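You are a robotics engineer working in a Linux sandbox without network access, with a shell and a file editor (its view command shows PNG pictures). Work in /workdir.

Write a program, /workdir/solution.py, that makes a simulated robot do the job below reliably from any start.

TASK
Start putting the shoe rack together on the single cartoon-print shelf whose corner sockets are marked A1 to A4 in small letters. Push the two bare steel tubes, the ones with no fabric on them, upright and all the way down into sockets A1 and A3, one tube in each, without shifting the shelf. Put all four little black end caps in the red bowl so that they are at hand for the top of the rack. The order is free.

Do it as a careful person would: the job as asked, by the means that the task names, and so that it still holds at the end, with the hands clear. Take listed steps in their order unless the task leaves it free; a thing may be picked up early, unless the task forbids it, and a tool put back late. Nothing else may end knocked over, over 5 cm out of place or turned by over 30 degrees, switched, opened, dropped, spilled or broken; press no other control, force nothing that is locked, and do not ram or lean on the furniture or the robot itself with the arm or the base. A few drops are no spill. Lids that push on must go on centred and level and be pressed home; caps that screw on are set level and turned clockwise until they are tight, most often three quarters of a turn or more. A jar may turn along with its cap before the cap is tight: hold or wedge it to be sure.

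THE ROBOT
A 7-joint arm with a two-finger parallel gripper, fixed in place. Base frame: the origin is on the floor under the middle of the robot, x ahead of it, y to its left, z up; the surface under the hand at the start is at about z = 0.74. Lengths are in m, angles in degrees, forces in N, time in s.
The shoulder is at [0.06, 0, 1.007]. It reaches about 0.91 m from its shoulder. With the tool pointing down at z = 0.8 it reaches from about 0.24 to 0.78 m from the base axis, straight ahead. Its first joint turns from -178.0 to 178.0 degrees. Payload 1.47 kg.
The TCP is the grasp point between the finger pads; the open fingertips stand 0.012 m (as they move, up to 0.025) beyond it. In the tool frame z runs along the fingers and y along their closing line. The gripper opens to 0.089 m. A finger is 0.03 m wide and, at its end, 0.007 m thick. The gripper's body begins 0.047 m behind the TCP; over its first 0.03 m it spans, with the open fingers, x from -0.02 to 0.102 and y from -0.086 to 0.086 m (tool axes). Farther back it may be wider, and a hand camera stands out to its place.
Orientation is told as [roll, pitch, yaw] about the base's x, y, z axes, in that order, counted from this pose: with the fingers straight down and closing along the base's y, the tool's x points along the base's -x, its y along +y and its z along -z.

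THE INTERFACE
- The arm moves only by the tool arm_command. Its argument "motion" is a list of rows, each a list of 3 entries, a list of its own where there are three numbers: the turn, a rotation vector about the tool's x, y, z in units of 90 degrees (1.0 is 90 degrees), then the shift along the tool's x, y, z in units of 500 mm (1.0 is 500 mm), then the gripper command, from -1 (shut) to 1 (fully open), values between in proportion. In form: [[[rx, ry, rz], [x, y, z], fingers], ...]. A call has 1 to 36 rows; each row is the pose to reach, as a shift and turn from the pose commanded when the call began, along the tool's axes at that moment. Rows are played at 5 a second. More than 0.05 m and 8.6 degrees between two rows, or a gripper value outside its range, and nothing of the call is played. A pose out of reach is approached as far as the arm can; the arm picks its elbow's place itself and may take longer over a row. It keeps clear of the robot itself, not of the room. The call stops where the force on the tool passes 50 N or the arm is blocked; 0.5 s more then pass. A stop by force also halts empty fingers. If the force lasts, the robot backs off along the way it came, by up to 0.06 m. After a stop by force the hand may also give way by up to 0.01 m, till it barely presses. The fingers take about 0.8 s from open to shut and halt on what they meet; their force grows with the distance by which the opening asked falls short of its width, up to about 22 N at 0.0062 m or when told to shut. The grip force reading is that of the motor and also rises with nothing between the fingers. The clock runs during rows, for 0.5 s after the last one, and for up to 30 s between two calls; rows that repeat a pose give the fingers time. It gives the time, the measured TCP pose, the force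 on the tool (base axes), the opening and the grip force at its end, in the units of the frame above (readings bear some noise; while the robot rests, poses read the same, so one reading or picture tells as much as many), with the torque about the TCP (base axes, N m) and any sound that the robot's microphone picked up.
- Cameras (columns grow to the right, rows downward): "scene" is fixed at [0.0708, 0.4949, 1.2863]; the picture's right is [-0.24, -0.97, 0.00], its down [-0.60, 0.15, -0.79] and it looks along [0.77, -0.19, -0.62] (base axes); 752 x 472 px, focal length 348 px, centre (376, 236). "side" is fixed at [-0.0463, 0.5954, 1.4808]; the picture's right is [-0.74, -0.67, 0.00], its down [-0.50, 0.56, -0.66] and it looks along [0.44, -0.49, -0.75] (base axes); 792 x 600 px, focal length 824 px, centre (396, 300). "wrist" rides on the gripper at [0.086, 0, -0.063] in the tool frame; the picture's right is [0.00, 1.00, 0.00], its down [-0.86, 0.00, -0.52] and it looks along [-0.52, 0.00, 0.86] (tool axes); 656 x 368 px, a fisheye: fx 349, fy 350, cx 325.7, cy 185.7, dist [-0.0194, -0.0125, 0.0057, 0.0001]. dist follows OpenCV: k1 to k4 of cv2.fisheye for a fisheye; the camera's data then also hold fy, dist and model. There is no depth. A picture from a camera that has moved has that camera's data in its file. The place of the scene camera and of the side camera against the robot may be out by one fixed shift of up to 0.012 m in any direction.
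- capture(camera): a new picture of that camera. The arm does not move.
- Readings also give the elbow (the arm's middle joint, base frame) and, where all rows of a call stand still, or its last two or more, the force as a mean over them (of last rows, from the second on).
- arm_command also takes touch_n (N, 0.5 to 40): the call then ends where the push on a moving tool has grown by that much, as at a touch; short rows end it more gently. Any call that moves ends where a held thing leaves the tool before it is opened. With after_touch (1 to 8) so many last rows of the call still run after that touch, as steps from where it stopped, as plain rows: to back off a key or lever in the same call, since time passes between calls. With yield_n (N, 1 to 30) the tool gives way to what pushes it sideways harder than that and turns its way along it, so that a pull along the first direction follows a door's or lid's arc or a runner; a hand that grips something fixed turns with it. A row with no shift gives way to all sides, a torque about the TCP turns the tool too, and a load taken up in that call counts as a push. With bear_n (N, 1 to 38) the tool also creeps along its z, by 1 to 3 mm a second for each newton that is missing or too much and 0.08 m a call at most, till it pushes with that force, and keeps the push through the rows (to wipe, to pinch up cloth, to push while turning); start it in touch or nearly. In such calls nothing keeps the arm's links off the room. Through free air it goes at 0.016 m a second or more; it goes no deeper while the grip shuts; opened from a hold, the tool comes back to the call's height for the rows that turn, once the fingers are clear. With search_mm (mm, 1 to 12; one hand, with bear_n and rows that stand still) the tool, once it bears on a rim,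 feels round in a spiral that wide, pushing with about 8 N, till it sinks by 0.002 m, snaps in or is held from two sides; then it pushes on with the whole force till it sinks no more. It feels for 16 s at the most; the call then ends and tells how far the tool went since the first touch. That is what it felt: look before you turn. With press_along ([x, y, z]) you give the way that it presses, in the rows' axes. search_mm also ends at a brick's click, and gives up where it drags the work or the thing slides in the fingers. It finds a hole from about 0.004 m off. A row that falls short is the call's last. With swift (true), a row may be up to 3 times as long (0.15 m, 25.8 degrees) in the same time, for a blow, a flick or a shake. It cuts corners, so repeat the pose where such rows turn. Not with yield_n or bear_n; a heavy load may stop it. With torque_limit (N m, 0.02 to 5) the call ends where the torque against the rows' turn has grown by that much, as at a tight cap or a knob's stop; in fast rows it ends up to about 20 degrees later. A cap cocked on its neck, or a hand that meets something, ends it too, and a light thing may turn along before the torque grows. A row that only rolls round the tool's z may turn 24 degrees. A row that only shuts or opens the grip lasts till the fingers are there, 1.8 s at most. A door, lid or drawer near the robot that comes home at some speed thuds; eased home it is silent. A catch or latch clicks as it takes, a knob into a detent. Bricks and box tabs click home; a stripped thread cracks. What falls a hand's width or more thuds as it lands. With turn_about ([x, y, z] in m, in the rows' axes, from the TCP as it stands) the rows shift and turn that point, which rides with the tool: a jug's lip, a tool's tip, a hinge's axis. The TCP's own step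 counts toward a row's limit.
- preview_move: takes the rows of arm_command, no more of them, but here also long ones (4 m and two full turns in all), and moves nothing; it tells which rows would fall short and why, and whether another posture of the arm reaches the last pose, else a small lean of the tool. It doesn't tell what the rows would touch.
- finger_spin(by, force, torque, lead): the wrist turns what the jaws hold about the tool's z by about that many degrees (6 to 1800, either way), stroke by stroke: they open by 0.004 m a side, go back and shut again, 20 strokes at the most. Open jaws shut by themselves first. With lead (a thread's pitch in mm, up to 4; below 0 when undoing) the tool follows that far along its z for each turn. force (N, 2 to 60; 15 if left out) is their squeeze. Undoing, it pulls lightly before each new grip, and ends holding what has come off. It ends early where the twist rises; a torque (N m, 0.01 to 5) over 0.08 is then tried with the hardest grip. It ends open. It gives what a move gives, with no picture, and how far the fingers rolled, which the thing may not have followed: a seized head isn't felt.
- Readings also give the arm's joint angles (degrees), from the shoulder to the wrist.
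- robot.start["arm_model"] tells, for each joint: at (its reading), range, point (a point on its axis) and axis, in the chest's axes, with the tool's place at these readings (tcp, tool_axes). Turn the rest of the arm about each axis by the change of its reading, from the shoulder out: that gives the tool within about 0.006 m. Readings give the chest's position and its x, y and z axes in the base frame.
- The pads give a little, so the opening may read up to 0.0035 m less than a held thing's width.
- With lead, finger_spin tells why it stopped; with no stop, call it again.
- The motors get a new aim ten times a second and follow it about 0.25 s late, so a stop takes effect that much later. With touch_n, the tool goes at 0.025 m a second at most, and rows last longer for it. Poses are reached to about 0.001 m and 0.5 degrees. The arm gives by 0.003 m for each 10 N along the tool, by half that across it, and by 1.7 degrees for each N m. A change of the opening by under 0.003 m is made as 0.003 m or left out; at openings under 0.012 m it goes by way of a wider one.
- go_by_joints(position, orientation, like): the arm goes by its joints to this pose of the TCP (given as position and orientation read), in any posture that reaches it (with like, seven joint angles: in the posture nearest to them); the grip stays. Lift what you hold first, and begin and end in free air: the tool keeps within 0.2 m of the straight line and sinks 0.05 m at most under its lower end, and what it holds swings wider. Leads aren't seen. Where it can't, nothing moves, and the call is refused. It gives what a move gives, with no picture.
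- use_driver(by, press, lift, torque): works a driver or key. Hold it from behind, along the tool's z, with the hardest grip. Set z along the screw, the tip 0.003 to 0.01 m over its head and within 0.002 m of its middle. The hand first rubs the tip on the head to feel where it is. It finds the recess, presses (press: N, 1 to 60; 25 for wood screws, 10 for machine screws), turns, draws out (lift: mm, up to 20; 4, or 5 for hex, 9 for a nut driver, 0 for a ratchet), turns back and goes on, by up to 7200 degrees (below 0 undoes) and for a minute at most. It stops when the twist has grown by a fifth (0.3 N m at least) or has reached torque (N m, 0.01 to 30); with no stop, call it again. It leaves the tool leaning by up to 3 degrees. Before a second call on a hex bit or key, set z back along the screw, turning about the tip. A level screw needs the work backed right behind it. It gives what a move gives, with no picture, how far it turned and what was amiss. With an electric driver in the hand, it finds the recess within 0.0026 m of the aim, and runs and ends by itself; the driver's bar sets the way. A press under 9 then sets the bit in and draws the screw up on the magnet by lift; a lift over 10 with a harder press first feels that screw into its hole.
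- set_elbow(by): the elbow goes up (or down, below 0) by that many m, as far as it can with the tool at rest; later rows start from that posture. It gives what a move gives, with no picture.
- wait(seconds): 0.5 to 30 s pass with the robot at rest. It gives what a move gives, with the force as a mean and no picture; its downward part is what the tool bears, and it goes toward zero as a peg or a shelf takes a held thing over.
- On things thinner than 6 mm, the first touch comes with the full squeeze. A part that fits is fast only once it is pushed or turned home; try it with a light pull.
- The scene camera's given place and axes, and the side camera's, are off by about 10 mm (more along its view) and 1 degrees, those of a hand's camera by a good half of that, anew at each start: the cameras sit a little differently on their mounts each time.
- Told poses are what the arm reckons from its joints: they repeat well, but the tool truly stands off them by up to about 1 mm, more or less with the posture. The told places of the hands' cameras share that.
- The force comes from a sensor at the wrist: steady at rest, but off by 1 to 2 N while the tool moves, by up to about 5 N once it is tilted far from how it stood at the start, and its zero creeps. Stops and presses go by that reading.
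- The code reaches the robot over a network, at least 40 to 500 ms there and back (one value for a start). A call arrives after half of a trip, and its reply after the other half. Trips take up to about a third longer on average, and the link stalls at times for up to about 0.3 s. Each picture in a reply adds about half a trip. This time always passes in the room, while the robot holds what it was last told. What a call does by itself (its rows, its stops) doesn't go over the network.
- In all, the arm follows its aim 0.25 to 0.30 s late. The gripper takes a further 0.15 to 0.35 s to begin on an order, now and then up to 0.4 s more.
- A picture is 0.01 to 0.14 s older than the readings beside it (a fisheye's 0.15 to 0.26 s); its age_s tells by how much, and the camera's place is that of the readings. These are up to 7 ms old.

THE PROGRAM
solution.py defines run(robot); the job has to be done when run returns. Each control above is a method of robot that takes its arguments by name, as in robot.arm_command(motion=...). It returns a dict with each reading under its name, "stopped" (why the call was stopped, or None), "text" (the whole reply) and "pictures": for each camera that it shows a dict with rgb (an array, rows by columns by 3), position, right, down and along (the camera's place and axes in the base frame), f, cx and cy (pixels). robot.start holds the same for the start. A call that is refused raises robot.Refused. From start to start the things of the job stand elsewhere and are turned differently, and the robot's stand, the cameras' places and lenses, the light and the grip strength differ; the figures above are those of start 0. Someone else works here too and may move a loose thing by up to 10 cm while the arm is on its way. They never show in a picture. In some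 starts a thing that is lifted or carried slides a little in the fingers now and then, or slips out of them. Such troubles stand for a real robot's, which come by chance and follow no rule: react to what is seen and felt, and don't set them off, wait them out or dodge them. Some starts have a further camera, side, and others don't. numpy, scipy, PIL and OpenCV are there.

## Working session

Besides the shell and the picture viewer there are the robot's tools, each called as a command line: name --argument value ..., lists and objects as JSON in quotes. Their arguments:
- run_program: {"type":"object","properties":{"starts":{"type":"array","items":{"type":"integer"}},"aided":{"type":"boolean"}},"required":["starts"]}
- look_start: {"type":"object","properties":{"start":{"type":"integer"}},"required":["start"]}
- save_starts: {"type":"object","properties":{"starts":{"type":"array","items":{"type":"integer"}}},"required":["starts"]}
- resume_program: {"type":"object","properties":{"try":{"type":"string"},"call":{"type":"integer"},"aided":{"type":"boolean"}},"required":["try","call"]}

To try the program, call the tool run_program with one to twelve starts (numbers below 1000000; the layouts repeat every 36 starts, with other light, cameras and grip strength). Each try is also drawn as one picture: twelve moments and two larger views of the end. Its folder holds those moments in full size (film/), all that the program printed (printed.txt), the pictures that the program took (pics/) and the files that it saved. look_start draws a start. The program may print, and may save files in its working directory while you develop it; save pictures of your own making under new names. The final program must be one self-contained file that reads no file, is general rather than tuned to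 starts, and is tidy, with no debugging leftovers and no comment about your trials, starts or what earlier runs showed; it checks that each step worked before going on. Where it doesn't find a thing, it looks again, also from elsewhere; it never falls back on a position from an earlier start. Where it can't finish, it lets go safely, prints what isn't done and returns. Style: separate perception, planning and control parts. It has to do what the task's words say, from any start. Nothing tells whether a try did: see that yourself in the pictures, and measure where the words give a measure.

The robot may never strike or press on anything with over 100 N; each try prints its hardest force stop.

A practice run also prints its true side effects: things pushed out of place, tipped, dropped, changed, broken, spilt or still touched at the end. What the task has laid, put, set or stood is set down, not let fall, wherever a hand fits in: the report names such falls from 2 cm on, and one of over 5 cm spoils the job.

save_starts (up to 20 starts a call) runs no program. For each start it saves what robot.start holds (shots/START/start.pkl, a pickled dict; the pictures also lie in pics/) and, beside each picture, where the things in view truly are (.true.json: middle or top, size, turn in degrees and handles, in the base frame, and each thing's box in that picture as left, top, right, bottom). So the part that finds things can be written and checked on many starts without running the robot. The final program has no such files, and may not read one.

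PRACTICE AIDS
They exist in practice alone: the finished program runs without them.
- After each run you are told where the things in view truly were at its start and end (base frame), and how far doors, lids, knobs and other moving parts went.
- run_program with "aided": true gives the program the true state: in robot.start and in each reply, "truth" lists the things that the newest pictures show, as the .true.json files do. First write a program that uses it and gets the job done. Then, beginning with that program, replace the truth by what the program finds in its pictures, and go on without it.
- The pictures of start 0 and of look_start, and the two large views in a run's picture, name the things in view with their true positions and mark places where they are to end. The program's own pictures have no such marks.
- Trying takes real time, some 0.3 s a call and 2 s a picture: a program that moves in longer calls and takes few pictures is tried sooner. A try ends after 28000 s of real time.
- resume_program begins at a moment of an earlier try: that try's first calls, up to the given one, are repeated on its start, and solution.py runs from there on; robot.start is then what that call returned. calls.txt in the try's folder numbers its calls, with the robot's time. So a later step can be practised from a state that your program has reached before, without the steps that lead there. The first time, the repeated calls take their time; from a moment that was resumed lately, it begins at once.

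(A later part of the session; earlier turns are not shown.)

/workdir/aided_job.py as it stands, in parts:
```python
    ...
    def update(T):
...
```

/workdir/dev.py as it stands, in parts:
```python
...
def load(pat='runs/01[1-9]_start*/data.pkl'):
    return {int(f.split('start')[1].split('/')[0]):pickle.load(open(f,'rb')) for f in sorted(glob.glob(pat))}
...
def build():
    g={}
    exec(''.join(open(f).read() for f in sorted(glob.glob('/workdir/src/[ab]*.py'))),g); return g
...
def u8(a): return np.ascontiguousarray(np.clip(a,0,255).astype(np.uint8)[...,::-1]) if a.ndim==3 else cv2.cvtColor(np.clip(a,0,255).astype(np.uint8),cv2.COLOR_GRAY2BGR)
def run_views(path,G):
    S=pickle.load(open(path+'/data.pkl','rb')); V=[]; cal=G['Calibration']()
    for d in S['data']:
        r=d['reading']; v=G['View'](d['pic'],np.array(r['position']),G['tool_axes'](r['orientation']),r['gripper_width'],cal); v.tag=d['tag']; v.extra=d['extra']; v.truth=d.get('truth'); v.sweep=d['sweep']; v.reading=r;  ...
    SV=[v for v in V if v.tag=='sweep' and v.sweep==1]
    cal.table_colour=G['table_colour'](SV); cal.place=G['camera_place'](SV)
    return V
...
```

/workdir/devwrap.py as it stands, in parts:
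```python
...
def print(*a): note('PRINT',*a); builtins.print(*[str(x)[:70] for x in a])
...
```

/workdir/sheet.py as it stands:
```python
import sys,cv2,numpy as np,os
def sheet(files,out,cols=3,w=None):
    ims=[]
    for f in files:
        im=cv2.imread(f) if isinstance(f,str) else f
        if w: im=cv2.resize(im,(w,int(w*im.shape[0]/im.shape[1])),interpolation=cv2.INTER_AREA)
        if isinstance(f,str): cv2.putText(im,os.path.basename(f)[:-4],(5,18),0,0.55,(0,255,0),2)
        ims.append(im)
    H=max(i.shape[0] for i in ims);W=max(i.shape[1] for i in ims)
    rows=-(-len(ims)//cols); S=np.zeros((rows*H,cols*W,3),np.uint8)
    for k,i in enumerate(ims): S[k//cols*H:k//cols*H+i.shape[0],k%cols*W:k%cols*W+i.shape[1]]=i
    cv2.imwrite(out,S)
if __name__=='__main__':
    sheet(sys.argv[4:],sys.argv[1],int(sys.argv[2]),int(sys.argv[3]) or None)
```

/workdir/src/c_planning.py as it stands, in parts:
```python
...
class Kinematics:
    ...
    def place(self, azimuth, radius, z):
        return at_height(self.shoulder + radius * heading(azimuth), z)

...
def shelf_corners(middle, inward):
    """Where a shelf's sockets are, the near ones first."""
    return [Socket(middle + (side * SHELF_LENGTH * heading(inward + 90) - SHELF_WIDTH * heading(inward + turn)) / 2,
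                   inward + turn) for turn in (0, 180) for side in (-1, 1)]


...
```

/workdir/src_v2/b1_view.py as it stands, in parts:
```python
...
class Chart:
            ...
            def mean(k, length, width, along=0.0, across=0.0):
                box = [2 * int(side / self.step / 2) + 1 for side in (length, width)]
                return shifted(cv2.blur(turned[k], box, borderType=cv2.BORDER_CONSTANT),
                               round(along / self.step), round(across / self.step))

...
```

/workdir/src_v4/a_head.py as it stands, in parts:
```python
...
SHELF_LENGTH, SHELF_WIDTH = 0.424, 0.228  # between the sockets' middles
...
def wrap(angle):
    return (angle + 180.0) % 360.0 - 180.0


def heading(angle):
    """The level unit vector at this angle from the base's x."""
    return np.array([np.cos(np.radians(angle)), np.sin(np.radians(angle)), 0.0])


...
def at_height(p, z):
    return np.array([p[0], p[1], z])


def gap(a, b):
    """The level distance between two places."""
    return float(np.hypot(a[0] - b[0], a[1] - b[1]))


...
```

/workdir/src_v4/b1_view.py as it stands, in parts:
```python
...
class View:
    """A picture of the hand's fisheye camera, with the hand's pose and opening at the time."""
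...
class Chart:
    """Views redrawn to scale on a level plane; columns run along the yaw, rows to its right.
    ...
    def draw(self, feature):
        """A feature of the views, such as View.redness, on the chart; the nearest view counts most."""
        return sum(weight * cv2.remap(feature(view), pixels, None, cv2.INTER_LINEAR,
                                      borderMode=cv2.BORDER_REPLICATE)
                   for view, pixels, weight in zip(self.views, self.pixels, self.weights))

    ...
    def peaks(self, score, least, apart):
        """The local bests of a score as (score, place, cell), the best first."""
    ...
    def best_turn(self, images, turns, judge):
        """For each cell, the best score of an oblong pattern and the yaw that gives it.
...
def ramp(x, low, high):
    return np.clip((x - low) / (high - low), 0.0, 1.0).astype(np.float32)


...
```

```bash
cd /workdir; sed -n 270,540p src/e_job.py; cat devwrap.py; cat summ.sh; cat t_sh2.py; cat dev.py
```

```text
        self.check(self.arm.move(grasp.raised(0.016), 0.01))
        self.world.caps.remove(cap)
        self.take(grasp, CAP_HANG - FINGER_REACH, (0.007, 0.022), CAP_BALL, 2 * CAP_HEIGHT)

    def centre_over_bowl(self, height):
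        """Brings the hand this high over the rim's middle, following the bowl if it has moved; gives the view."""
        for _ in range(3):
            self.check(self.arm.move(Pose(self.world.bowl + height * UP, self.planner.bowl_yaw(self.arm.angles))))
            view = self.look()
            bowl = locate_bowl(view, self.world.bowl)
            if bowl is None:
                break
            moved, self.world.bowl = gap(bowl, self.world.bowl), bowl
            if moved < 0.012:
                return view
        raise Trouble("the bowl is not where it was")

    def carry_cap(self):
        """Carries the held cap low over the table, and from well before the bowl just above its rim."""
        world, arm = self.world, self.arm
        outward, yaw = unit(at_height(arm.p - world.bowl, 0)), self.planner.bowl_yaw(arm.angles)
        low = Pose(at_height(world.bowl + (BOWL_RADIUS + 0.13) * outward, arm.p[2]), yaw)
        over = Pose(world.bowl + (CAP_HANG + 0.016) * UP, yaw)
        beside = over.shifted((BOWL_RADIUS + 0.02) * outward)
        if (arm.p - low.p) @ outward > 0.03 and self.planner.fits(low, self.balls()):
            self.travel(low, CAP_HEIGHT)
        self.check(arm.shift(at_height((0, 0), over.p[2] - arm.aim_p[2]), 0.01))
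        self.travel(beside if self.planner.fits(beside, self.balls()) else over)
        self.check(arm.shift(-0.01 * UP))

    def place_cap(self):
        """Sets the held cap down on a free spot of the bowl's floor."""
        world, arm = self.world, self.arm
        floor = world.table + BOWL_FLOOR + CAP_HANG
        for _ in range(3):
            view = self.centre_over_bowl(CAP_HANG + 0.005)
            yaw = arm.pose.yaw
            for spot in self.planner.bowl_spots(world.stowed + caps_in_bowl(view, world.bowl), yaw, arm.width)[:4]:
                self.check(arm.move(Pose(at_height(spot, floor + 0.024), yaw), 0.008))
                met = arm.touch(-0.032 * UP)
                self.check(None)
                if met and arm.p[2] < floor + 0.009:
                    break
            bowl = locate_bowl(self.look(), world.bowl)
            if met and arm.p[2] < floor + 0.016 and bowl is not None and gap(bowl, arm.p) < BOWL_FLOOR_RADIUS:
                self.release()
                world.stowed.append(arm.p - world.bowl)
                self.check(arm.shift(0.065 * UP, 0.01))
                return
            self.check(arm.shift(at_height((0, 0), world.bowl[2] + CAP_HANG + 0.005 - arm.aim_p[2]), 0.01))
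        raise Trouble("the cap could not be set down in the bowl")

    def slide_bowl(self, lack):
        """Eases the bowl to where lack(its middle) is nil, with shut fingers on the inside of its wall."""
        world, arm = self.world, self.arm
        above, depth, wall = FINGER_REACH + 0.02, 0.02, 0.038
        self.open_to(0)
        self.travel(Pose(world.bowl + above * UP, self.planner.bowl_yaw(arm.angles)))
        self.centre_over_bowl(above)
        way, before = self.planner.bowl_slide(lack), world.bowl
        self.check(arm.move(Pose(before + (FINGER_REACH - depth) * UP, arm.pose.yaw), 0.008))
        arm.touch(way + wall * unit(way), 4.0, 0.004)
        self.check(arm.shift(-0.006 * unit(way) + (depth + 0.02) * UP, 0.008))
        world.bowl = before + way
        self.centre_over_bowl(above)
        self.bowl_shift += world.bowl - before
        if gap(world.bowl, before) < 0.004:
            raise Trouble("the bowl did not slide")

    def uncover(self, cap):
        self.slide_bowl(lambda bowl: CAP_ROOM + 0.01 - gap(bowl, cap.p))

    def bowl_astray(self):
        return self.world.bowl is not None and np.linalg.norm(self.bowl_shift) > BOWL_LEEWAY

    def return_bowl(self):
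        self.slide_bowl(lambda bowl: gap(bowl, self.world.bowl - self.bowl_shift) - 0.75 * BOWL_LEEWAY)

    # Tubes

    def pick_tube(self, tube):
        """Takes a tube with the hand leaning; gives the end that is to go down, in the tool frame."""
        for _ in range(3):
            grasps = self.planner.tube_grasps(tube)
            if not grasps:
                raise Trouble("there is no room for the fingers at the tube")
            _, grasp, opening = grasps[0]
            self.open_to(opening)
            self.travel(grasp.raised(0.07))
            seen = locate_tube(self.look(), tube, grasp.yaw)
            if seen is None:
                raise Trouble("no tube shows at its place")
            turn, shift = wrap(seen.yaw - grasp.yaw), seen.p - tube.p
            grasp = Pose(seen.p + Rotation.from_euler("z", turn, degrees=True).apply(grasp.p - tube.p),
                         seen.yaw, grasp.pitch)
            tube.p, tube.yaw = seen.p, seen.yaw
            if np.linalg.norm(shift) < 0.01 and abs(turn) < 4:
                break
        self.check(self.arm.move(grasp.raised(0.02), 0.01))
        seen = locate_tube(self.look(), tube, grasp.yaw)
        if seen is None or gap(seen.p, tube.p) > 0.01 or abs(wrap(seen.yaw - tube.yaw)) > 5:
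            raise Trouble("the tube has moved")
        self.check(self.arm.move(grasp.raised(0.012), 0.01))
        self.world.tubes.remove(tube)
        tip = grasp.R.T @ (tube.p - heading(grasp.yaw) * TUBE_LENGTH / 2 - grasp.p)
        self.take(grasp, 0.0007, (0.007, 0.013), tube_balls(tip), 0.065)
        return tip

    def gauge_tip(self, tip, socket, yaw):
        """Measures the held tube's end till it is found about where it was thought to be."""
        for _ in range(4):
            thought, tip = tip, self.measure_tip(tip, socket, yaw)
            if np.linalg.norm(tip - thought) < 0.008:
                return tip
        raise Trouble("the tube's end could not be made out")

    def measure_tip(self, tip, socket, yaw):
        """Finds the held tube's end in the tool frame: its direction by sight, its height by touch."""
        *sightings, over_bar = self.planner.gauge_poses(socket, tip, yaw)
        views = []
        for pose in sightings:
            self.check(self.arm.move(pose, 0.015))
            views.append(self.look())
        origin, ray, score = sight_tip(views, tip)
        if score < 0.35:
            raise Trouble("the tube's end does not show")
        sighted = origin + ray * np.linalg.norm(tip - origin)
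        self.check(self.arm.move(over_bar.shifted(over_bar.R @ (tip - sighted)), 0.015))
        met = self.arm.touch(-0.028 * UP, step=0.001)
        self.check(None)
        if not met:
            raise Trouble("the tube did not meet the side bar")
        tip = point_at_level(origin, ray, self.look(), socket.p[2])
        self.check(self.arm.shift(0.012 * UP, 0.006))
        return tip

    def sight_socket(self, socket, reach):
        score, place = locate_socket(self.look(), socket.p, reach)
        if score < 0.45:
            self.sockets_known = False
            raise Trouble("the socket is not where it was")
        socket.p = place

    def stand_tube(self, tip, socket):
        """Lines the held tube up over the socket, lowers it in and pushes it down."""
        arm = self.arm
        yaw = self.planner.stand_yaw(socket, tip, arm.angles)

        def depth():
            return socket.p[2] - (arm.p + arm.R @ tip)[2]

        self.travel(self.planner.sight_pose(socket, 0.025, tip, yaw))
        self.sight_socket(socket, 0.025)
        for nudge in (0.0, 0.0, 0.002, -0.002, 0.004, -0.004):
            tip = self.gauge_tip(tip, socket, yaw)
            self.check(arm.move(self.planner.sight_pose(socket, 0.011, tip, yaw), 0.01))
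            self.sight_socket(socket, 0.008)
            aim = socket.p + nudge * heading(yaw)
            self.check(arm.shift(aim + 0.003 * UP - arm.p - arm.R @ tip, 0.004))
            arm.settle(tip, aim)
            on_rim = arm.touch(-0.008 * UP, step=0.001) and depth() < 0.0035
            self.check(None)
            if not on_rim:
                arm.touch(-(BORE_DEPTH - depth()) * UP, 12.0)
                firm = arm.touch(-0.012 * UP, max(12.0 - arm.force[2], 2.0)) or arm.force[2] > 4.0
                if firm and depth() > 0.01:
                    break
            self.check(arm.shift((depth() + 0.02) * UP, 0.005))
        else:
            raise Trouble("the tube did not go into the socket")
        socket.p = at_height(arm.p + arm.R @ TUBE_GRIP, socket.p[2])
        self.source, socket.filled = None, True
        arm.grip(0.032)
        self.check(arm.shift(-0.07 * arm.R[:, 2], 0.01))
        self.check(arm.shift(0.06 * UP))

    def press_home(self, socket):
        """Presses on a standing tube's top with shut fingers, and measures that it is all the way down."""
        arm = self.arm
        home = self.planner.press_pose(socket.p + (TUBE_LENGTH - BORE_DEPTH) * UP)
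        arm.grip(0)
        self.travel(home.raised(0.035))
        self.check(arm.move(home.raised(0.014), 0.01))
        for force in (18.0, 28.0, 36.0):
            socket.filled = arm.touch(-0.022 * UP)
            if socket.filled:
                arm.touch(-0.025 * UP, force, 0.001)
            proud = arm.p[2] - home.p[2]
            arm.shift(0.008 * UP, 0.004)
            if proud < 0.001:
                break
        socket.home = socket.filled and proud < 0.003
        self.check(arm.shift(0.03 * UP, 0.01))
        if not socket.home:
            raise Trouble("the tube stands too high" if socket.filled else "no tube stands in the socket")

    # The whole

    def fetch_cap(self, cap):
        if gap(cap.p, self.world.bowl) < CAP_ROOM:
            self.seek(self.uncover, cap)
        self.seek(self.pick_cap, cap)
        self.carry_cap()
        self.place_cap()

    def fetch_tube(self, free):
        """Takes the likeliest tube to the free socket that is farthest from the other tube."""
        tube, *others = self.world.tubes
        socket = max(free, key=lambda s: min([gap(s.p, other.p) for other in others], default=0))
        self.stand_tube(self.seek(self.pick_tube, tube), socket)
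        self.press_home(socket)

    def step(self):
        """Does the next thing that is to be done, the doubtful ones last; tells whether all is done."""
        world = self.world
        free = [socket for socket in world.sockets.values() if not socket.filled]
        loose = [socket for socket in world.sockets.values() if socket.filled and not socket.home]
        if self.likely_caps() and world.bowl is not None:
            self.fetch_cap(min(self.likely_caps(), key=lambda cap: gap(cap.p, world.bowl)))
        elif world.tubes and free:
            self.fetch_tube(free)
        elif self.bowl_astray():
            self.return_bowl()
        elif loose:
            self.press_home(loose[0])
        elif world.caps and world.bowl is not None:
            self.fetch_cap(world.caps[0])
        else:
            if world.bowl is not None:
                self.inspect_bowl()
            if self.undone():
                raise Trouble(" and ".join(self.undone()))
            return True
        return False

    def seek(self, action, thing):
        """Does an action on a lying thing, and remembers the place if it fails before the thing is held."""
        try:
            return action(thing)
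        except Trouble:
            if not self.source:
                self.letdowns.append(thing.p)
            raise

    def undone(self):
        left = [f"socket {mark} has no tube" for mark in WANTED_SOCKETS if mark not in self.filled()]
        left += [f"the tube in {mark} is not all the way down" for mark in self.filled()
                 if not self.world.sockets[mark].home]
        if self.world.caps_missing > 0:
            left.append(f"only {len(self.world.stowed)} of {CAP_COUNT} caps are in the bowl")
        if self.bowl_astray():
            left.append("the bowl is out of place")
        return left

    def work(self):
        for _ in range(self.MAX_TROUBLES):
            try:
                self.survey()
                while not self.step():
                    pass
                print("Done: the tubes stand in A1 and A3 and the caps are in the bowl.")
                return
            except (Trouble, self.arm.robot.Refused) as trouble:
                print(f"Looking again, as {trouble}.")
                self.let_go()
        print("Not done: " + " and ".join(self.undone()) + ".")


def run(robot):
    Job(robot).work()


# ---- development wrapper ----
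import pickle,builtins,traceback,time as _time
np.set_printoptions(precision=1,suppress=True,linewidth=220)
LOG=open('log.txt','w'); DATA=[]; JOB=None
def _f(a):
    if isinstance(a,np.ndarray): return str(a*1e3 if np.abs(a).max()<1.5 else a)
    if isinstance(a,(float,np.floating)): return f'{a:.4f}'
    if isinstance(a,dict): return ' '.join(f'{k}:{v:.2f}' for k,v in a.items())
    return str(a)
def note(*a): builtins.print(f"[{JOB.arm.reading['time_s']:.0f} v{len(DATA)-1}]",*map(_f,a),file=LOG,flush=True)
def print(*a): note('PRINT',*a); builtins.print(*[str(x)[:70] for x in a])
def _picture(self):
    self.weigh(); r=self.robot.capture(camera='wrist')
    import inspect; tag=inspect.stack()[2].function
    if tag=='look_down_at': tag=inspect.stack()[3].function
    DATA.append(dict(tag=tag,pic=r['pictures']['wrist'],truth=r.get('truth'),reading={k:v for k,v in self.reading.items() if k not in('pictures','truth','text','arm_model')},extra={},sweep=JOB.surveys))
    return r['pictures']['wrist']
Arm.picture=_picture
def _spy(name,show):
    f=globals()[name]
    def g(*a,**k):
        r=f(*a,**k)
        if DATA: DATA[-1]['extra'].setdefault(name,[]).append([[x for x in a if isinstance(x,(np.ndarray,float,int))],r if isinstance(r,(np.ndarray,tuple,str)) else None])
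        note(name,*show(r,*a)); return r
    globals()[name]=g
def _tt(name,p):
    T=[t for t in DATA[-1]['truth'] or [] if name in t['name']]
    if not T or p is None: return ''
    t=min(T,key=lambda t:gap(t.get('centre',t.get('top')),p)); return np.array(p)[:2]-t.get('centre',t.get('top'))[:2]
_spy('locate_cap',lambda r,v,c:(None,) if r is None else (r.p-c.p,'err',_tt('end cap',r.p)))
_spy('locate_tube',lambda r,v,t,y:(None,) if r is None else (r.score,r.p-t.p,wrap(r.yaw-y),'err',_tt('short steel',r.p)))
_spy('locate_bowl',lambda r,v,n:(None,) if r is None else (r-n,'err',_tt('bowl',r)))
_spy('caps_in_bowl',lambda r,v,b:(len(r),np.array([p[:2] for p in r]).ravel() if r else ''))
_spy('locate_socket',lambda r,v,n,*a:(r[0],r[1]-n,'err',_tt('socket',r[1])))
_spy('read_mark',lambda r,*a:(r,))
_spy('camera_place',lambda r,*a:(r,))
_spy('sight_tip',lambda r,V,t,*a:(r[2],V[-1].project(V[-1].from_tool(r[0]+.15*r[1])),V[-1].project(V[-1].from_tool(t))))
def _truetip(v):
    T=[t for t in DATA[-1]['truth'] or [] if 'short' in t['name']]
    if not T: return ''
    t=min(T,key=lambda t:gap(t['centre'],v.hand_p)); c=(np.array(t['centre'])-v.hand_p)@v.hand_R; return f"true c {c*1e3} tilt {t['tilt']} foot {t['foot_top_z'][0]}"
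_spy('point_at_level',lambda r,o,d,v,z:(r,upright_pitch(r),'c',r-.0825*unit(r-TUBE_GRIP),_truetip(v)))
_touch=Arm.touch
def _t(self,by,force=2.0,step=.002):
    z=self.p[2]; r=_touch(self,by,force,step); note('touch',round(force,1),r,'from',z,'to',self.p[2],'F',self.force.tolist(),'w',self.width); return r
Arm.touch=_t
_lk=Job.likeliest
def _l(self,found):
    r=_lk(self,found)
    note('likeliest',[(round(float(t.score),2),(t.p[:2]*1e3).round().astype(int).tolist()) for t in r[:6]]); return r
Job.likeliest=_l
class _Robot:
    def __init__(s,r): s._r=r; s.start=r.start; s.Refused=r.Refused; s.last={}; s.n=0; s.see(r.start,'start')
    def see(s,reply,call):
        T=reply.get('truth') or []
        if 'position' in reply: s.rd=reply
        reply=s.rd
        for t in T:
            if not any(k in t['name'] for k in ('end cap','short','bowl','-marked')): continue
            k=t.get('id',t['name']); p=np.array(t.get('centre',t.get('top'))); key=t['name']
            old=s.last.setdefault(key,[]); d=[np.linalg.norm(p-o) for o in old]
            held=np.linalg.norm(p-np.array(reply['position']))<.06 and reply['gripper_width']<.022
            if (not d or min(d)>.002) and not held:
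                if JOB and not (len(old)<{'end':4,'sho':2}.get(key[:3],1)): note('MOVED',key[:9],p,f'call {s.n}',call,np.array(reply['position']))
                old.append(p)
    def __getattr__(s,name):
        f=getattr(s._r,name)
        def g(**k):
            r=f(**k); s.n+=1; s.see(r,name)
            if r.get('stopped') and 'touch_n' not in k: note('STOP',f'call {s.n}',name,r['stopped'][:60],np.array(r['position']),r['contact_force'],r['gripper_width'],r.get('sound',r.get('sounds','')))
            return r
        return g
def run(robot):
    global JOB
    robot=_Robot(robot)
    JOB=Job(robot); t0=_time.process_time()
    try: JOB.work()
    except Exception: note(traceback.format_exc()); builtins.print('CRASH')
    note('cpu',_time.process_time()-t0)
    pickle.dump(dict(data=DATA,start={k:v for k,v in robot.start.items() if k!='pictures'}),open('data.pkl','wb'))
#!/bin/bash
# short digest of a batch: troubles, unplanned moves, depths
for r in /workdir/runs/$1_start*; do echo "== $(basename $r) $(grep -h cpu $r/log.txt | tail -1)"; grep -E "STOP|PRINT (L|N|S)|Error|Traceback|probe True|MOVED (plastic|[B-D]-m)" $r/log.txt | cut -c1-${2:-150} | head -${3:-12}; grep -E "top (before|after)" $r/log.txt | awk '{printf "%s ",$5}'; echo; done
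from dev import *
import sys
G=build(); globals().update(G)
V=run_views('runs/035_start145',G); ims=[]
print([(i,v.tag,v.sweep) for i,v in enumerate(V) if v.tag=='sweep'])
for k in (1,2,3):
    views=[v for v in V if v.tag=='sweep' and v.sweep==k]
    ground=np.array([v.eye for v in views]); low,high=ground.min(0)[:2]-.45,ground.max(0)[:2]+.45
    ch=Chart(views,at_height((low+high)/2,.74+.032),(high-low)/2,.005)
    print(k,[(round(s,2),(p*1e3).round(),y) for s,p,y in find_shelves(ch)],[round(float(v.bareness().mean()),2) for v in views])
    rgb=np.dstack([ch.draw(lambda v:v.raw[...,c].astype(np.float32)) for c in range(3)])
    ims+= [u8(rgb),u8(255*ch.draw(View.tint)),u8(255*ch.draw(View.blueness))]
print(V[0].calibration.table_colour)
sheet([cv2.resize(i,None,fx=1.3,fy=1.3) for i in ims],'view/a.png',3)
import pickle,glob,numpy as np,cv2,os
from sheet import sheet
np.set_printoptions(precision=1,suppress=True,linewidth=200)
def load(pat='runs/01[1-9]_start*/data.pkl'):
    return {int(f.split('start')[1].split('/')[0]):pickle.load(open(f,'rb')) for f in sorted(glob.glob(pat))}
def bgr(d): return np.ascontiguousarray(d['pic']['rgb'][...,::-1])
def build():
    g={}
    exec(''.join(open(f).read() for f in sorted(glob.glob('/workdir/src/[ab]*.py'))),g); return g
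def views(S,G):
    V=[]; cal=G['Calibration']()
    for d in S['data']:
        r=d['reading']; v=G['View'](d['pic'],np.array(r['position']),G['tool_axes'](r['orientation']),r['gripper_width'],cal); v.tag=d['tag']; v.extra=d['extra']; v.truth=d.get('truth'); V.append(v)
    SV=[v for v in V if v.tag=='survey']
    cal.table_colour=G['table_colour'](SV); cal.place=G['camera_place'](SV)
    return V
def truth(S,name): return [t for t in S['things'] if name in t['name']]
def u8(a): return np.ascontiguousarray(np.clip(a,0,255).astype(np.uint8)[...,::-1]) if a.ndim==3 else cv2.cvtColor(np.clip(a,0,255).astype(np.uint8),cv2.COLOR_GRAY2BGR)
def run_views(path,G):
    S=pickle.load(open(path+'/data.pkl','rb')); V=[]; cal=G['Calibration']()
    for d in S['data']:
        r=d['reading']; v=G['View'](d['pic'],np.array(r['position']),G['tool_axes'](r['orientation']),r['gripper_width'],cal); v.tag=d['tag']; v.extra=d['extra']; v.truth=d.get('truth'); v.sweep=d['sweep']; v.reading=r; V.append(v)
    SV=[v for v in V if v.tag=='sweep' and v.sweep==1]
    cal.table_colour=G['table_colour'](SV); cal.place=G['camera_place'](SV)
    return V
def show(V,idx,out='view/a.png',cols=2,crop=None,scale=1):
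    ims=[]
    for i in idx:
        im=np.ascontiguousarray(V[i].raw[...,::-1])
        if crop: im=im[crop[1]:crop[3],crop[0]:crop[2]]
        im=cv2.resize(im,None,fx=scale,fy=scale,interpolation=cv2.INTER_CUBIC); cv2.putText(im,str(i),(5,18),0,.55,(0,255,0),2); ims.append(im)
    sheet(ims,out,cols)
```

```bash
cd /workdir; cat t_shelf.py; ls runs | tr '\n' ' '; echo; ls runs/*/data.pkl | wc -l; python3 t_sh2.py
```

```text
from dev import *
import sys
G={}; exec(''.join(open(f).read() for f in sorted(glob.glob('/workdir/src/[abc]*.py'))),G); globals().update(G)
def variant(chart):
    length, width = SHELF_LENGTH - 0.06, SHELF_WIDTH - 0.03
    def judge(mean):
        beside = [mean(1, length, 0.03, 0.0, k * (width / 2 + 0.015)) for k in (-1, 1)]
        beside += [mean(1, 0.04, width, k * (length / 2 + 0.02)) for k in (-1, 1)]
        return (mean(0, length, width) + np.mean(beside, 0) * 2 - 2) * ramp(np.min(beside, 0), 0.4, 0.8) * ramp(mean(2, length, width), 0, 0.1)
    tint=chart.draw(View.tint)
    score, yaws = chart.best_turn([(tint+np.maximum(tint,chart.draw(View.roughness)))/2, chart.seen-tint, chart.draw(View.blueness)], range(0, 180, 2), judge)
    return [(s, place, yaws[cell]) for s, place, cell in chart.peaks(score, 0.05, 0.1)]
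for path in sys.argv[2:]:
    V=run_views(path,G); out=[]
    for k in (1,2,3):
        views=[v for v in V if v.tag=='sweep' and v.sweep==k]
        if not views: continue
        T=list({(t['name'],tuple(t.get('centre',t.get('top')))):t for v in views for t in v.truth}.values())
        a=[t for t in T if 'A1' in t['name']][0]; mid=np.array(a['top'])+.212*heading(a['yaw']+90)+.114*heading(a['yaw'])
        ground = np.array([view.eye for view in views]); low, high = ground.min(0)[:2] - 0.45, ground.max(0)[:2] + 0.45
        H=Chart(views,at_height((low+high)/2,.772),(high-low)/2,.005); sh=(variant if sys.argv[1]=='v' else find_shelves)(H)
        out.append([(round(c,2),round(gap(p,mid)*1e3),int(wrap(2*(y-a['yaw']-90))/2)) for c,p,y in sh[:2]])
    print(path[5:],*out)
002_start1 003_start0 004_start0 005_start0 006_start4 007_start0 008_start0 009_start0 009_start1 009_start2 009_start3 009_start4 009_start5 010_start0 010_start2 010_start3 010_start5 010_start7 010_start8 011_start0 011_start1 011_start11 011_start13 011_start2 011_start5 011_start6 011_start9 012_start0 013_start1 013_start13 013_start3 013_start5 014_start3 015_start3 016_start3 017_start3 018_start3 019_start38 019_start41 020_start38 021_start3 022_start38 023_start2 023_start4 023_start6 023_start7 023_start8 023_start9 024_start10 024_start11 024_start12 024_start14 024_start15 024_start16 024_start17 024_start37 025_start37 025_start41 025_start52 025_start53 026_start36 026_start44 026_start45 026_start49 026_start73 026_start89 027_start36 027_start39 027_start40 027_start42 027_start43 027_start45 027_start47 027_start49 028_start44 028_start46 028_start48 028_start77 029_start109 029_start113 029_start50 029_start51 029_start72 029_start80 030_start116 030_start74 030_start75 030_start76 030_start78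 030_start87 031_start38 032_start79 032_start81 032_start82 033_start125 033_start83 033_start84 033_start85 033_start86 033_start88 034_start18 034_start19 034_start20 034_start21 034_start22 034_start23 035_start108 035_start111 035_start123 035_start145 035_start149 035_start54 036_start111 037_start111 
75
[(0, 'sweep', 1), (1, 'sweep', 1), (2, 'sweep', 1), (3, 'sweep', 1), (4, 'sweep', 1), (5, 'sweep', 1), (6, 'sweep', 1), (13, 'sweep', 2), (14, 'sweep', 2), (15, 'sweep', 2), (16, 'sweep', 2), (17, 'sweep', 2), (18, 'sweep', 2), (19, 'sweep', 2), (33, 'sweep', 3), (34, 'sweep', 3), (35, 'sweep', 3), (36, 'sweep', 3), (37, 'sweep', 3), (38, 'sweep', 3), (39, 'sweep', 3)]
1 [(0.29, array([483., 692., 772.]), np.float64(82.0)), (0.12, array([673., 502., 772.]), np.float64(74.0))] [0.43, 0.17, 0.07, 0.47, 0.48, 0.55, 0.35]
2 [(0.28, array([527., 634., 772.]), np.float64(160.0)), (0.11, array([732., 139., 772.]), np.float64(132.0))] [0.42, 0.27, 0.07, 0.46, 0.54, 0.48, 0.22]
3 [(0.4, array([529., 627., 772.]), np.float64(144.0)), (0.14, array([259., 897., 772.]), np.float64(0.0))] [0.45, 0.1, 0.07, 0.5, 0.46, 0.58, 0.45]
[217. 208. 187.]
```

View /workdir/view/a.png

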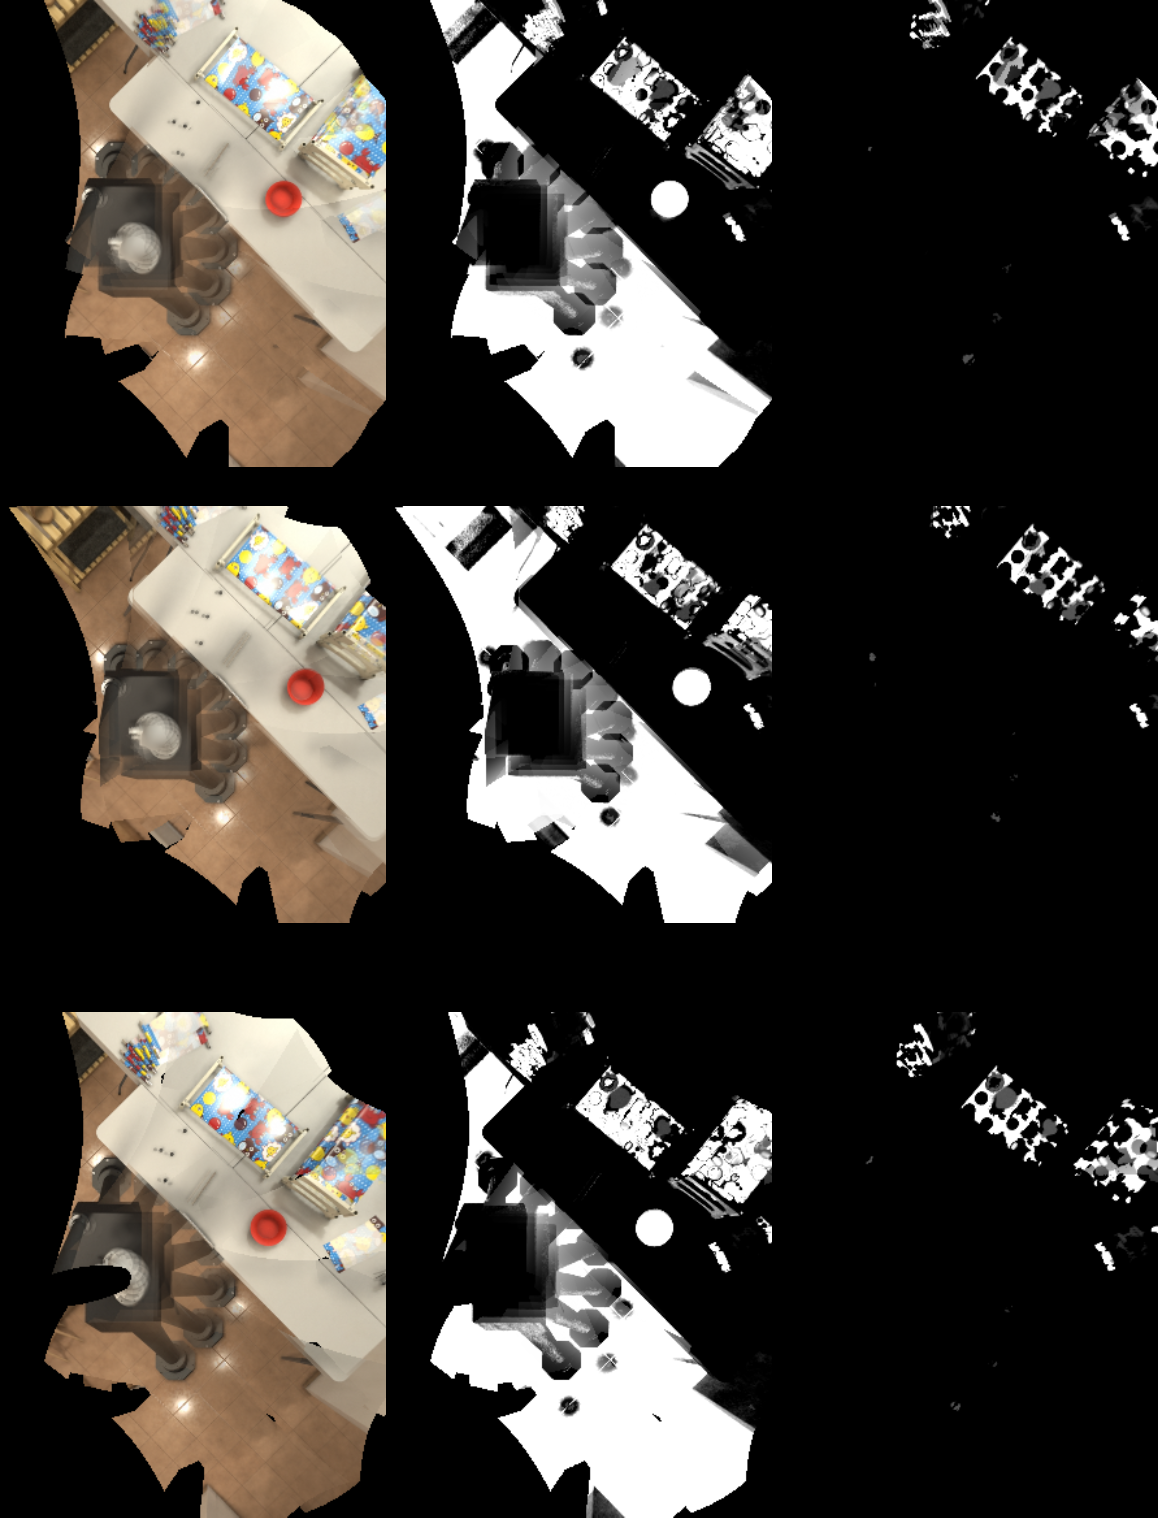

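```bash
cd /workdir; cat > t_sh3.py <<'E'
from dev import *
import sys
G=build(); globals().update(G)
V=run_views(sys.argv[1],G); ims=[]
for k in (1,2,3):
    views=[v for v in V if v.tag=='sweep' and v.sweep==k]
    if not views: continue
    T=list({(t['name'],tuple(t.get('centre',t.get('top')))):t for v in views for t in v.truth}.values())
    a=[t for t in T if 'A1' in t['name']][0]; mid=np.array(a['top'])+.212*heading(a['yaw']+90)+.114*heading(a['yaw'])
    ch=Chart(views,at_height(mid,.772),(.3,.2),.002,a['yaw']+90)
    rgb=np.dstack([ch.draw(lambda v:v.raw[...,c].astype(np.float32)) for c in range(3)])
    row=[u8(rgb),u8(255*ch.draw(View.tint)),u8(255*ch.draw(View.roughness))]
    for im in row:
        cv2.rectangle(im,(150-91,100-49),(150+91,100+49),(0,255,0),1)
        cv2.rectangle(im,(150-91,100-64),(150+91,100+64),(0,0,255),1)
        cv2.rectangle(im,(150-111,100-49),(150+111,100+49),(0,0,255),1)
    ims+=row
sheet([cv2.resize(i,None,fx=1.4,fy=1.4) for i in ims],'view/a.png',3)
E
python3 t_sh3.py runs/035_start145
```

```text
(no output)
```

View /workdir/view/a.png

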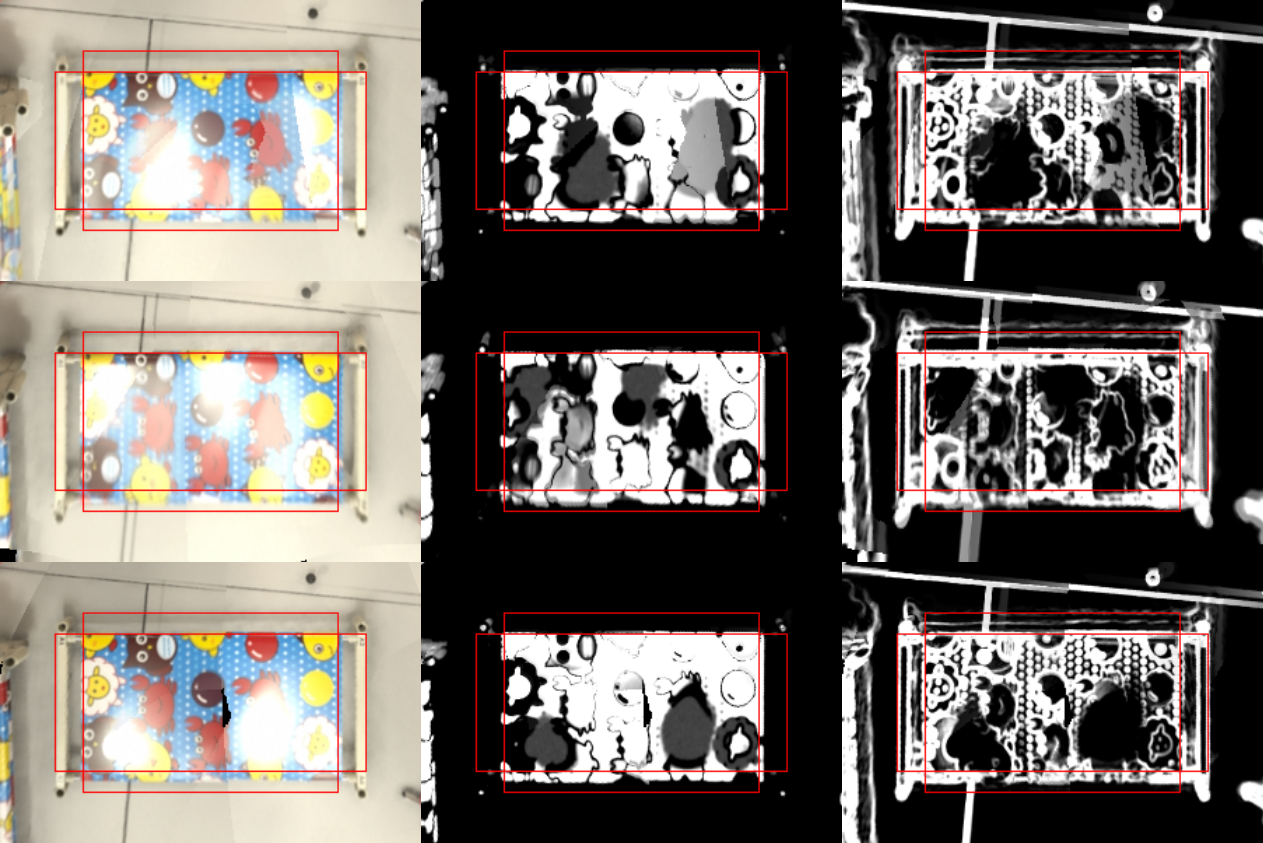

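```bash
cd /workdir; cat > t_sh4.py <<'E'
from dev import *
import sys
G=build(); globals().update(G)
V=run_views('runs/035_start145',G); ims=[]
for k in (1,):
    views=[v for v in V if v.tag=='sweep' and v.sweep==k]
    ground=np.array([v.eye for v in views]); low,high=ground.min(0)[:2]-.45,ground.max(0)[:2]+.45
    chart=Chart(views,at_height((low+high)/2,.74+.032),(high-low)/2,.005)
    length, width, box = SHELF_LENGTH - 0.06, SHELF_WIDTH - 0.03, chart.box
    tint = chart.draw(View.tint)
    images = [(tint + np.maximum(tint, chart.draw(View.roughness))) / 2, chart.seen - tint, chart.draw(View.blueness)]
    mid=np.array([.537,.616,.772]); d=np.linalg.norm(chart.places-mid,axis=2); cell=np.unravel_index(d.argmin(),d.shape); print(cell,d.shape)
    terms={'busy':lambda b,p,l:box(b,length,width),'f1':lambda b,p,l:box(p,length,.03,0,width/2+.015),'f2':lambda b,p,l:box(p,length,.03,0,-width/2-.015),
     'e1':lambda b,p,l:box(p,.04,width,length/2+.02),'e2':lambda b,p,l:box(p,.04,width,-length/2-.02),'blue':lambda b,p,l:box(l,length,width)}
    for n,f in terms.items():
        s,_=chart.best_turn(images,[140],f); print(n,s[cell]); ims.append(u8(255*s))
    ims+=[u8(255*i) for i in images]
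sheet(ims,'view/a.png',3)
E
python3 t_sh4.py
```

```text
(np.int64(69), np.int64(198)) (359, 297)
busy 0.6657554507255554
f1 0.6614606976509094
f2 0.8858189582824707
e1 0.7772181630134583
e2 0.9369104504585266
blue 0.3919217884540558
```

```bash
cd /workdir; cat > t_shset.py <<'E'
from dev import *
import sys
G=build(); globals().update(G)
S=[]
for f in sorted(glob.glob('runs/0[23]*_start*/data.pkl')):
    path=os.path.dirname(f)
    try: V=run_views(path,G)
    except Exception as e: print(path,'skip',type(e).__name__); continue
    for k in (1,2,3):
        views=[v for v in V if v.tag=='sweep' and v.sweep==k]
        if not views or not any(v.truth for v in views): continue
        T=[t for v in views for t in v.truth if 'A1' in t['name']]
        if not T: continue
        a=T[0]; mid=np.array(a['top'])+.212*heading(a['yaw']+90)+.114*heading(a['yaw'])
        ground=np.array([v.eye for v in views]); low,high=ground.min(0)[:2]-.45,ground.max(0)[:2]+.45
        ch=Chart(views,at_height((low+high)/2,.772),(high-low)/2,.005)
        S.append(dict(name=f'{path[5:]}/{k}',mid=mid,yaw=a['yaw']+90,middle=ch.middle,centre=ch.centre,seen=ch.seen,tint=ch.draw(View.tint),rough=ch.draw(View.roughness),blue=ch.draw(View.blueness),bright=ch.draw(View.brightness)))
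pickle.dump(S,open('shelfset.pkl','wb')); print(len(S))
E
time python3 t_shset.py
```

```text
89
real	1m28.715s
user	1m25.826s
sys	0m4.400s
```

```bash
cd /workdir; cat > t_shvar.py <<'E'
from dev import *
import sys
G=build(); globals().update(G)
S=pickle.load(open('shelfset.pkl','rb'))
def mk(s):
    ch=Chart([],s['middle'],s['centre']*.005,.005) if 0 else Chart.__new__(Chart)
    ch.middle,ch.step,ch.yaw=s['middle'],.005,0.; ch.basis=.005*np.array([heading(0),heading(-90)]); ch.centre=s['centre']
    ch.places=ch.place(np.dstack(np.meshgrid(*(np.arange(2*n+1) for n in ch.centre)))); ch.seen=s['seen']; return ch
def find(s,length,width,g,wf):
    chart=mk(s); box=chart.box
    def judge(busy, plain, blue):
        beside = [box(plain, length, 0.03, 0.0, k * (width / 2 + 0.015+g)) for k in (-1, 1)]
        beside += [box(plain, 0.04, width, k * (length / 2 + 0.02+g)) for k in (-1, 1)]
        contrast = box(busy, length, width) - wf * (1 - np.mean(beside, 0))
        return contrast * ramp(np.min(beside, 0), 0.4, 0.8) * ramp(box(blue, length, width), 0.0, 0.1)
    tint=s['tint']
    score,yaws=chart.best_turn([(tint+np.maximum(tint,s['rough']))/2,chart.seen-tint,s['blue']],range(0,180,2),judge)
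    return [(c,p,yaws[cell]) for c,p,cell in chart.peaks(score,.1,.1)]
for P in eval(sys.argv[1]):
    R=[]
    for s in S:
        f=find(s,*P)
        c,p,y=f[0] if f else (0,np.zeros(3),0)
        cor=max(gap(a.p,b.p) for a,b in zip(shelf_corners(p,s['yaw']-90+wrap(2*(y-s['yaw']))/2),shelf_corners(s['mid'],s['yaw']-90)))
        R.append((c,f[1][0] if len(f)>1 else 0,gap(p,s['mid'])*1e3,abs(wrap(2*(y-s['yaw']))/2),cor*1e3))
    R=np.array(R); np.set_printoptions(precision=2)
    print(P,'score',np.percentile(R[:,0],[0,5,50]),'margin',np.percentile(R[:,0]-R[:,1],[0,5,50]),'corner',np.percentile(R[:,4],[50,90,97,100]),'worst',[S[i]['name'] for i in np.argsort(-R[:,4])[:3]],flush=True)
E
(python3 t_shvar.py "[(.364,.198,0,2),(.374,.213,0,2),(.374,.213,.005,2)]" &  python3 t_shvar.py "[(.37,.21,.01,2),(.38,.22,0,2),(.38,.22,.005,2)]"; wait)
```

```text
Traceback (most recent call last):
  File "/workdir/t_shvar.py", line 24, in <module>
    cor=max(gap(a.p,b.p) for a,b in zip(shelf_corners(p,s['yaw']-90+wrap(2*(y-s['yaw']))/2),shelf_corners(s['mid'],s['yaw']-90)))
                                        ^^^^^^^^^^^^^
NameError: name 'shelf_corners' is not defined
Traceback (most recent call last):
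  File "/workdir/t_shvar.py", line 24, in <module>
    cor=max(gap(a.p,b.p) for a,b in zip(shelf_corners(p,s['yaw']-90+wrap(2*(y-s['yaw']))/2),shelf_corners(s['mid'],s['yaw']-90)))
                                        ^^^^^^^^^^^^^
NameError: name 'shelf_corners' is not defined
```

```bash
cd /workdir; sed -i "s#src/\[ab\]\*.py#src/[abc]*.py#" dev.py
(python3 t_shvar.py "[(.364,.198,0,2),(.374,.213,0,2),(.374,.213,.005,2)]" &  python3 t_shvar.py "[(.37,.21,.01,2),(.38,.22,0,2),(.38,.22,.005,2)]"; wait)
```

```text
(0.37, 0.21, 0.01, 2) score [0.   0.67 0.8 ] margin [0.   0.46 0.6 ] corner [   7.47   11.95   14.39 1102.18] worst ['028_start44/3', '028_start44/2', '024_start11/2']
(0.364, 0.198, 0, 2) score [0.   0.39 0.57] margin [0.   0.18 0.33] corner [  13.4    24.54  174.85 1102.18] worst ['028_start44/3', '028_start44/2', '035_start145/1']
(0.38, 0.22, 0, 2) score [0.   0.62 0.74] margin [0.   0.43 0.56] corner [   7.65   11.77   14.09 1102.18] worst ['028_start44/3', '028_start44/2', '024_start11/2']
(0.374, 0.213, 0, 2) score [0.   0.54 0.71] margin [0.   0.37 0.5 ] corner [   9.01   13.76   16.09 1102.18] worst ['028_start44/3', '028_start44/2', '035_start145/2']
(0.38, 0.22, 0.005, 2) score [0.   0.65 0.76] margin [0.   0.45 0.58] corner [   8.75   13.78   15.98 1102.18] worst ['028_start44/3', '028_start44/2', '024_start11/1']
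(0.374, 0.213, 0.005, 2) score [0.   0.65 0.78] margin [0.   0.45 0.59] corner [   7.38   11.68   14.09 1102.18] worst ['028_start44/3', '028_start44/2', '024_start11/2']
```

```bash
cd /workdir; grep -E "PRINT|STOP" runs/028_start44/log.txt | head; cat > _a.py <<'E'
from dev import *
S=pickle.load(open('shelfset.pkl','rb'))
ims=[]
for s in S:
    if s['name'].startswith('028_start44'):
        print(s['name'],s['mid']); ims+=[u8(150*s['bright']),u8(255*s['tint']),u8(255*s['blue'])]
sheet(ims,'view/a.png',3)
E
python3 _a.py
```

```text
[187 v20] PRINT Looking again, as the cap has moved.
[258 v27] PRINT Looking again, as the hand fell short of its goal.
[420 v44] PRINT Looking again, as no tube shows at its place.
[571 v58] STOP call 334 go_by_joints the held thing left the tool; the commanded pose is now the  [444.7  45.  833.4] [0.1, -0.2, 0.1] 0.0000 
[572 v58] PRINT Looking again, as the move was stopped: the held thing left the tool; the commanded pose is now the measured one.
[646 v66] PRINT Looking again, as socket A3 has no tube and only 3 of 4 caps are in the bowl.
[708 v74] PRINT Looking again, as socket A3 has no tube and only 3 of 4 caps are in the bowl.
[947 v97] PRINT Done: the tubes stand in A1 and A3 and the caps are in the bowl.
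028_start44/1 [0.7 0.3 0.8]
028_start44/2 [0.7 0.3 0.8]
028_start44/3 [0.7 0.3 0.8]
```

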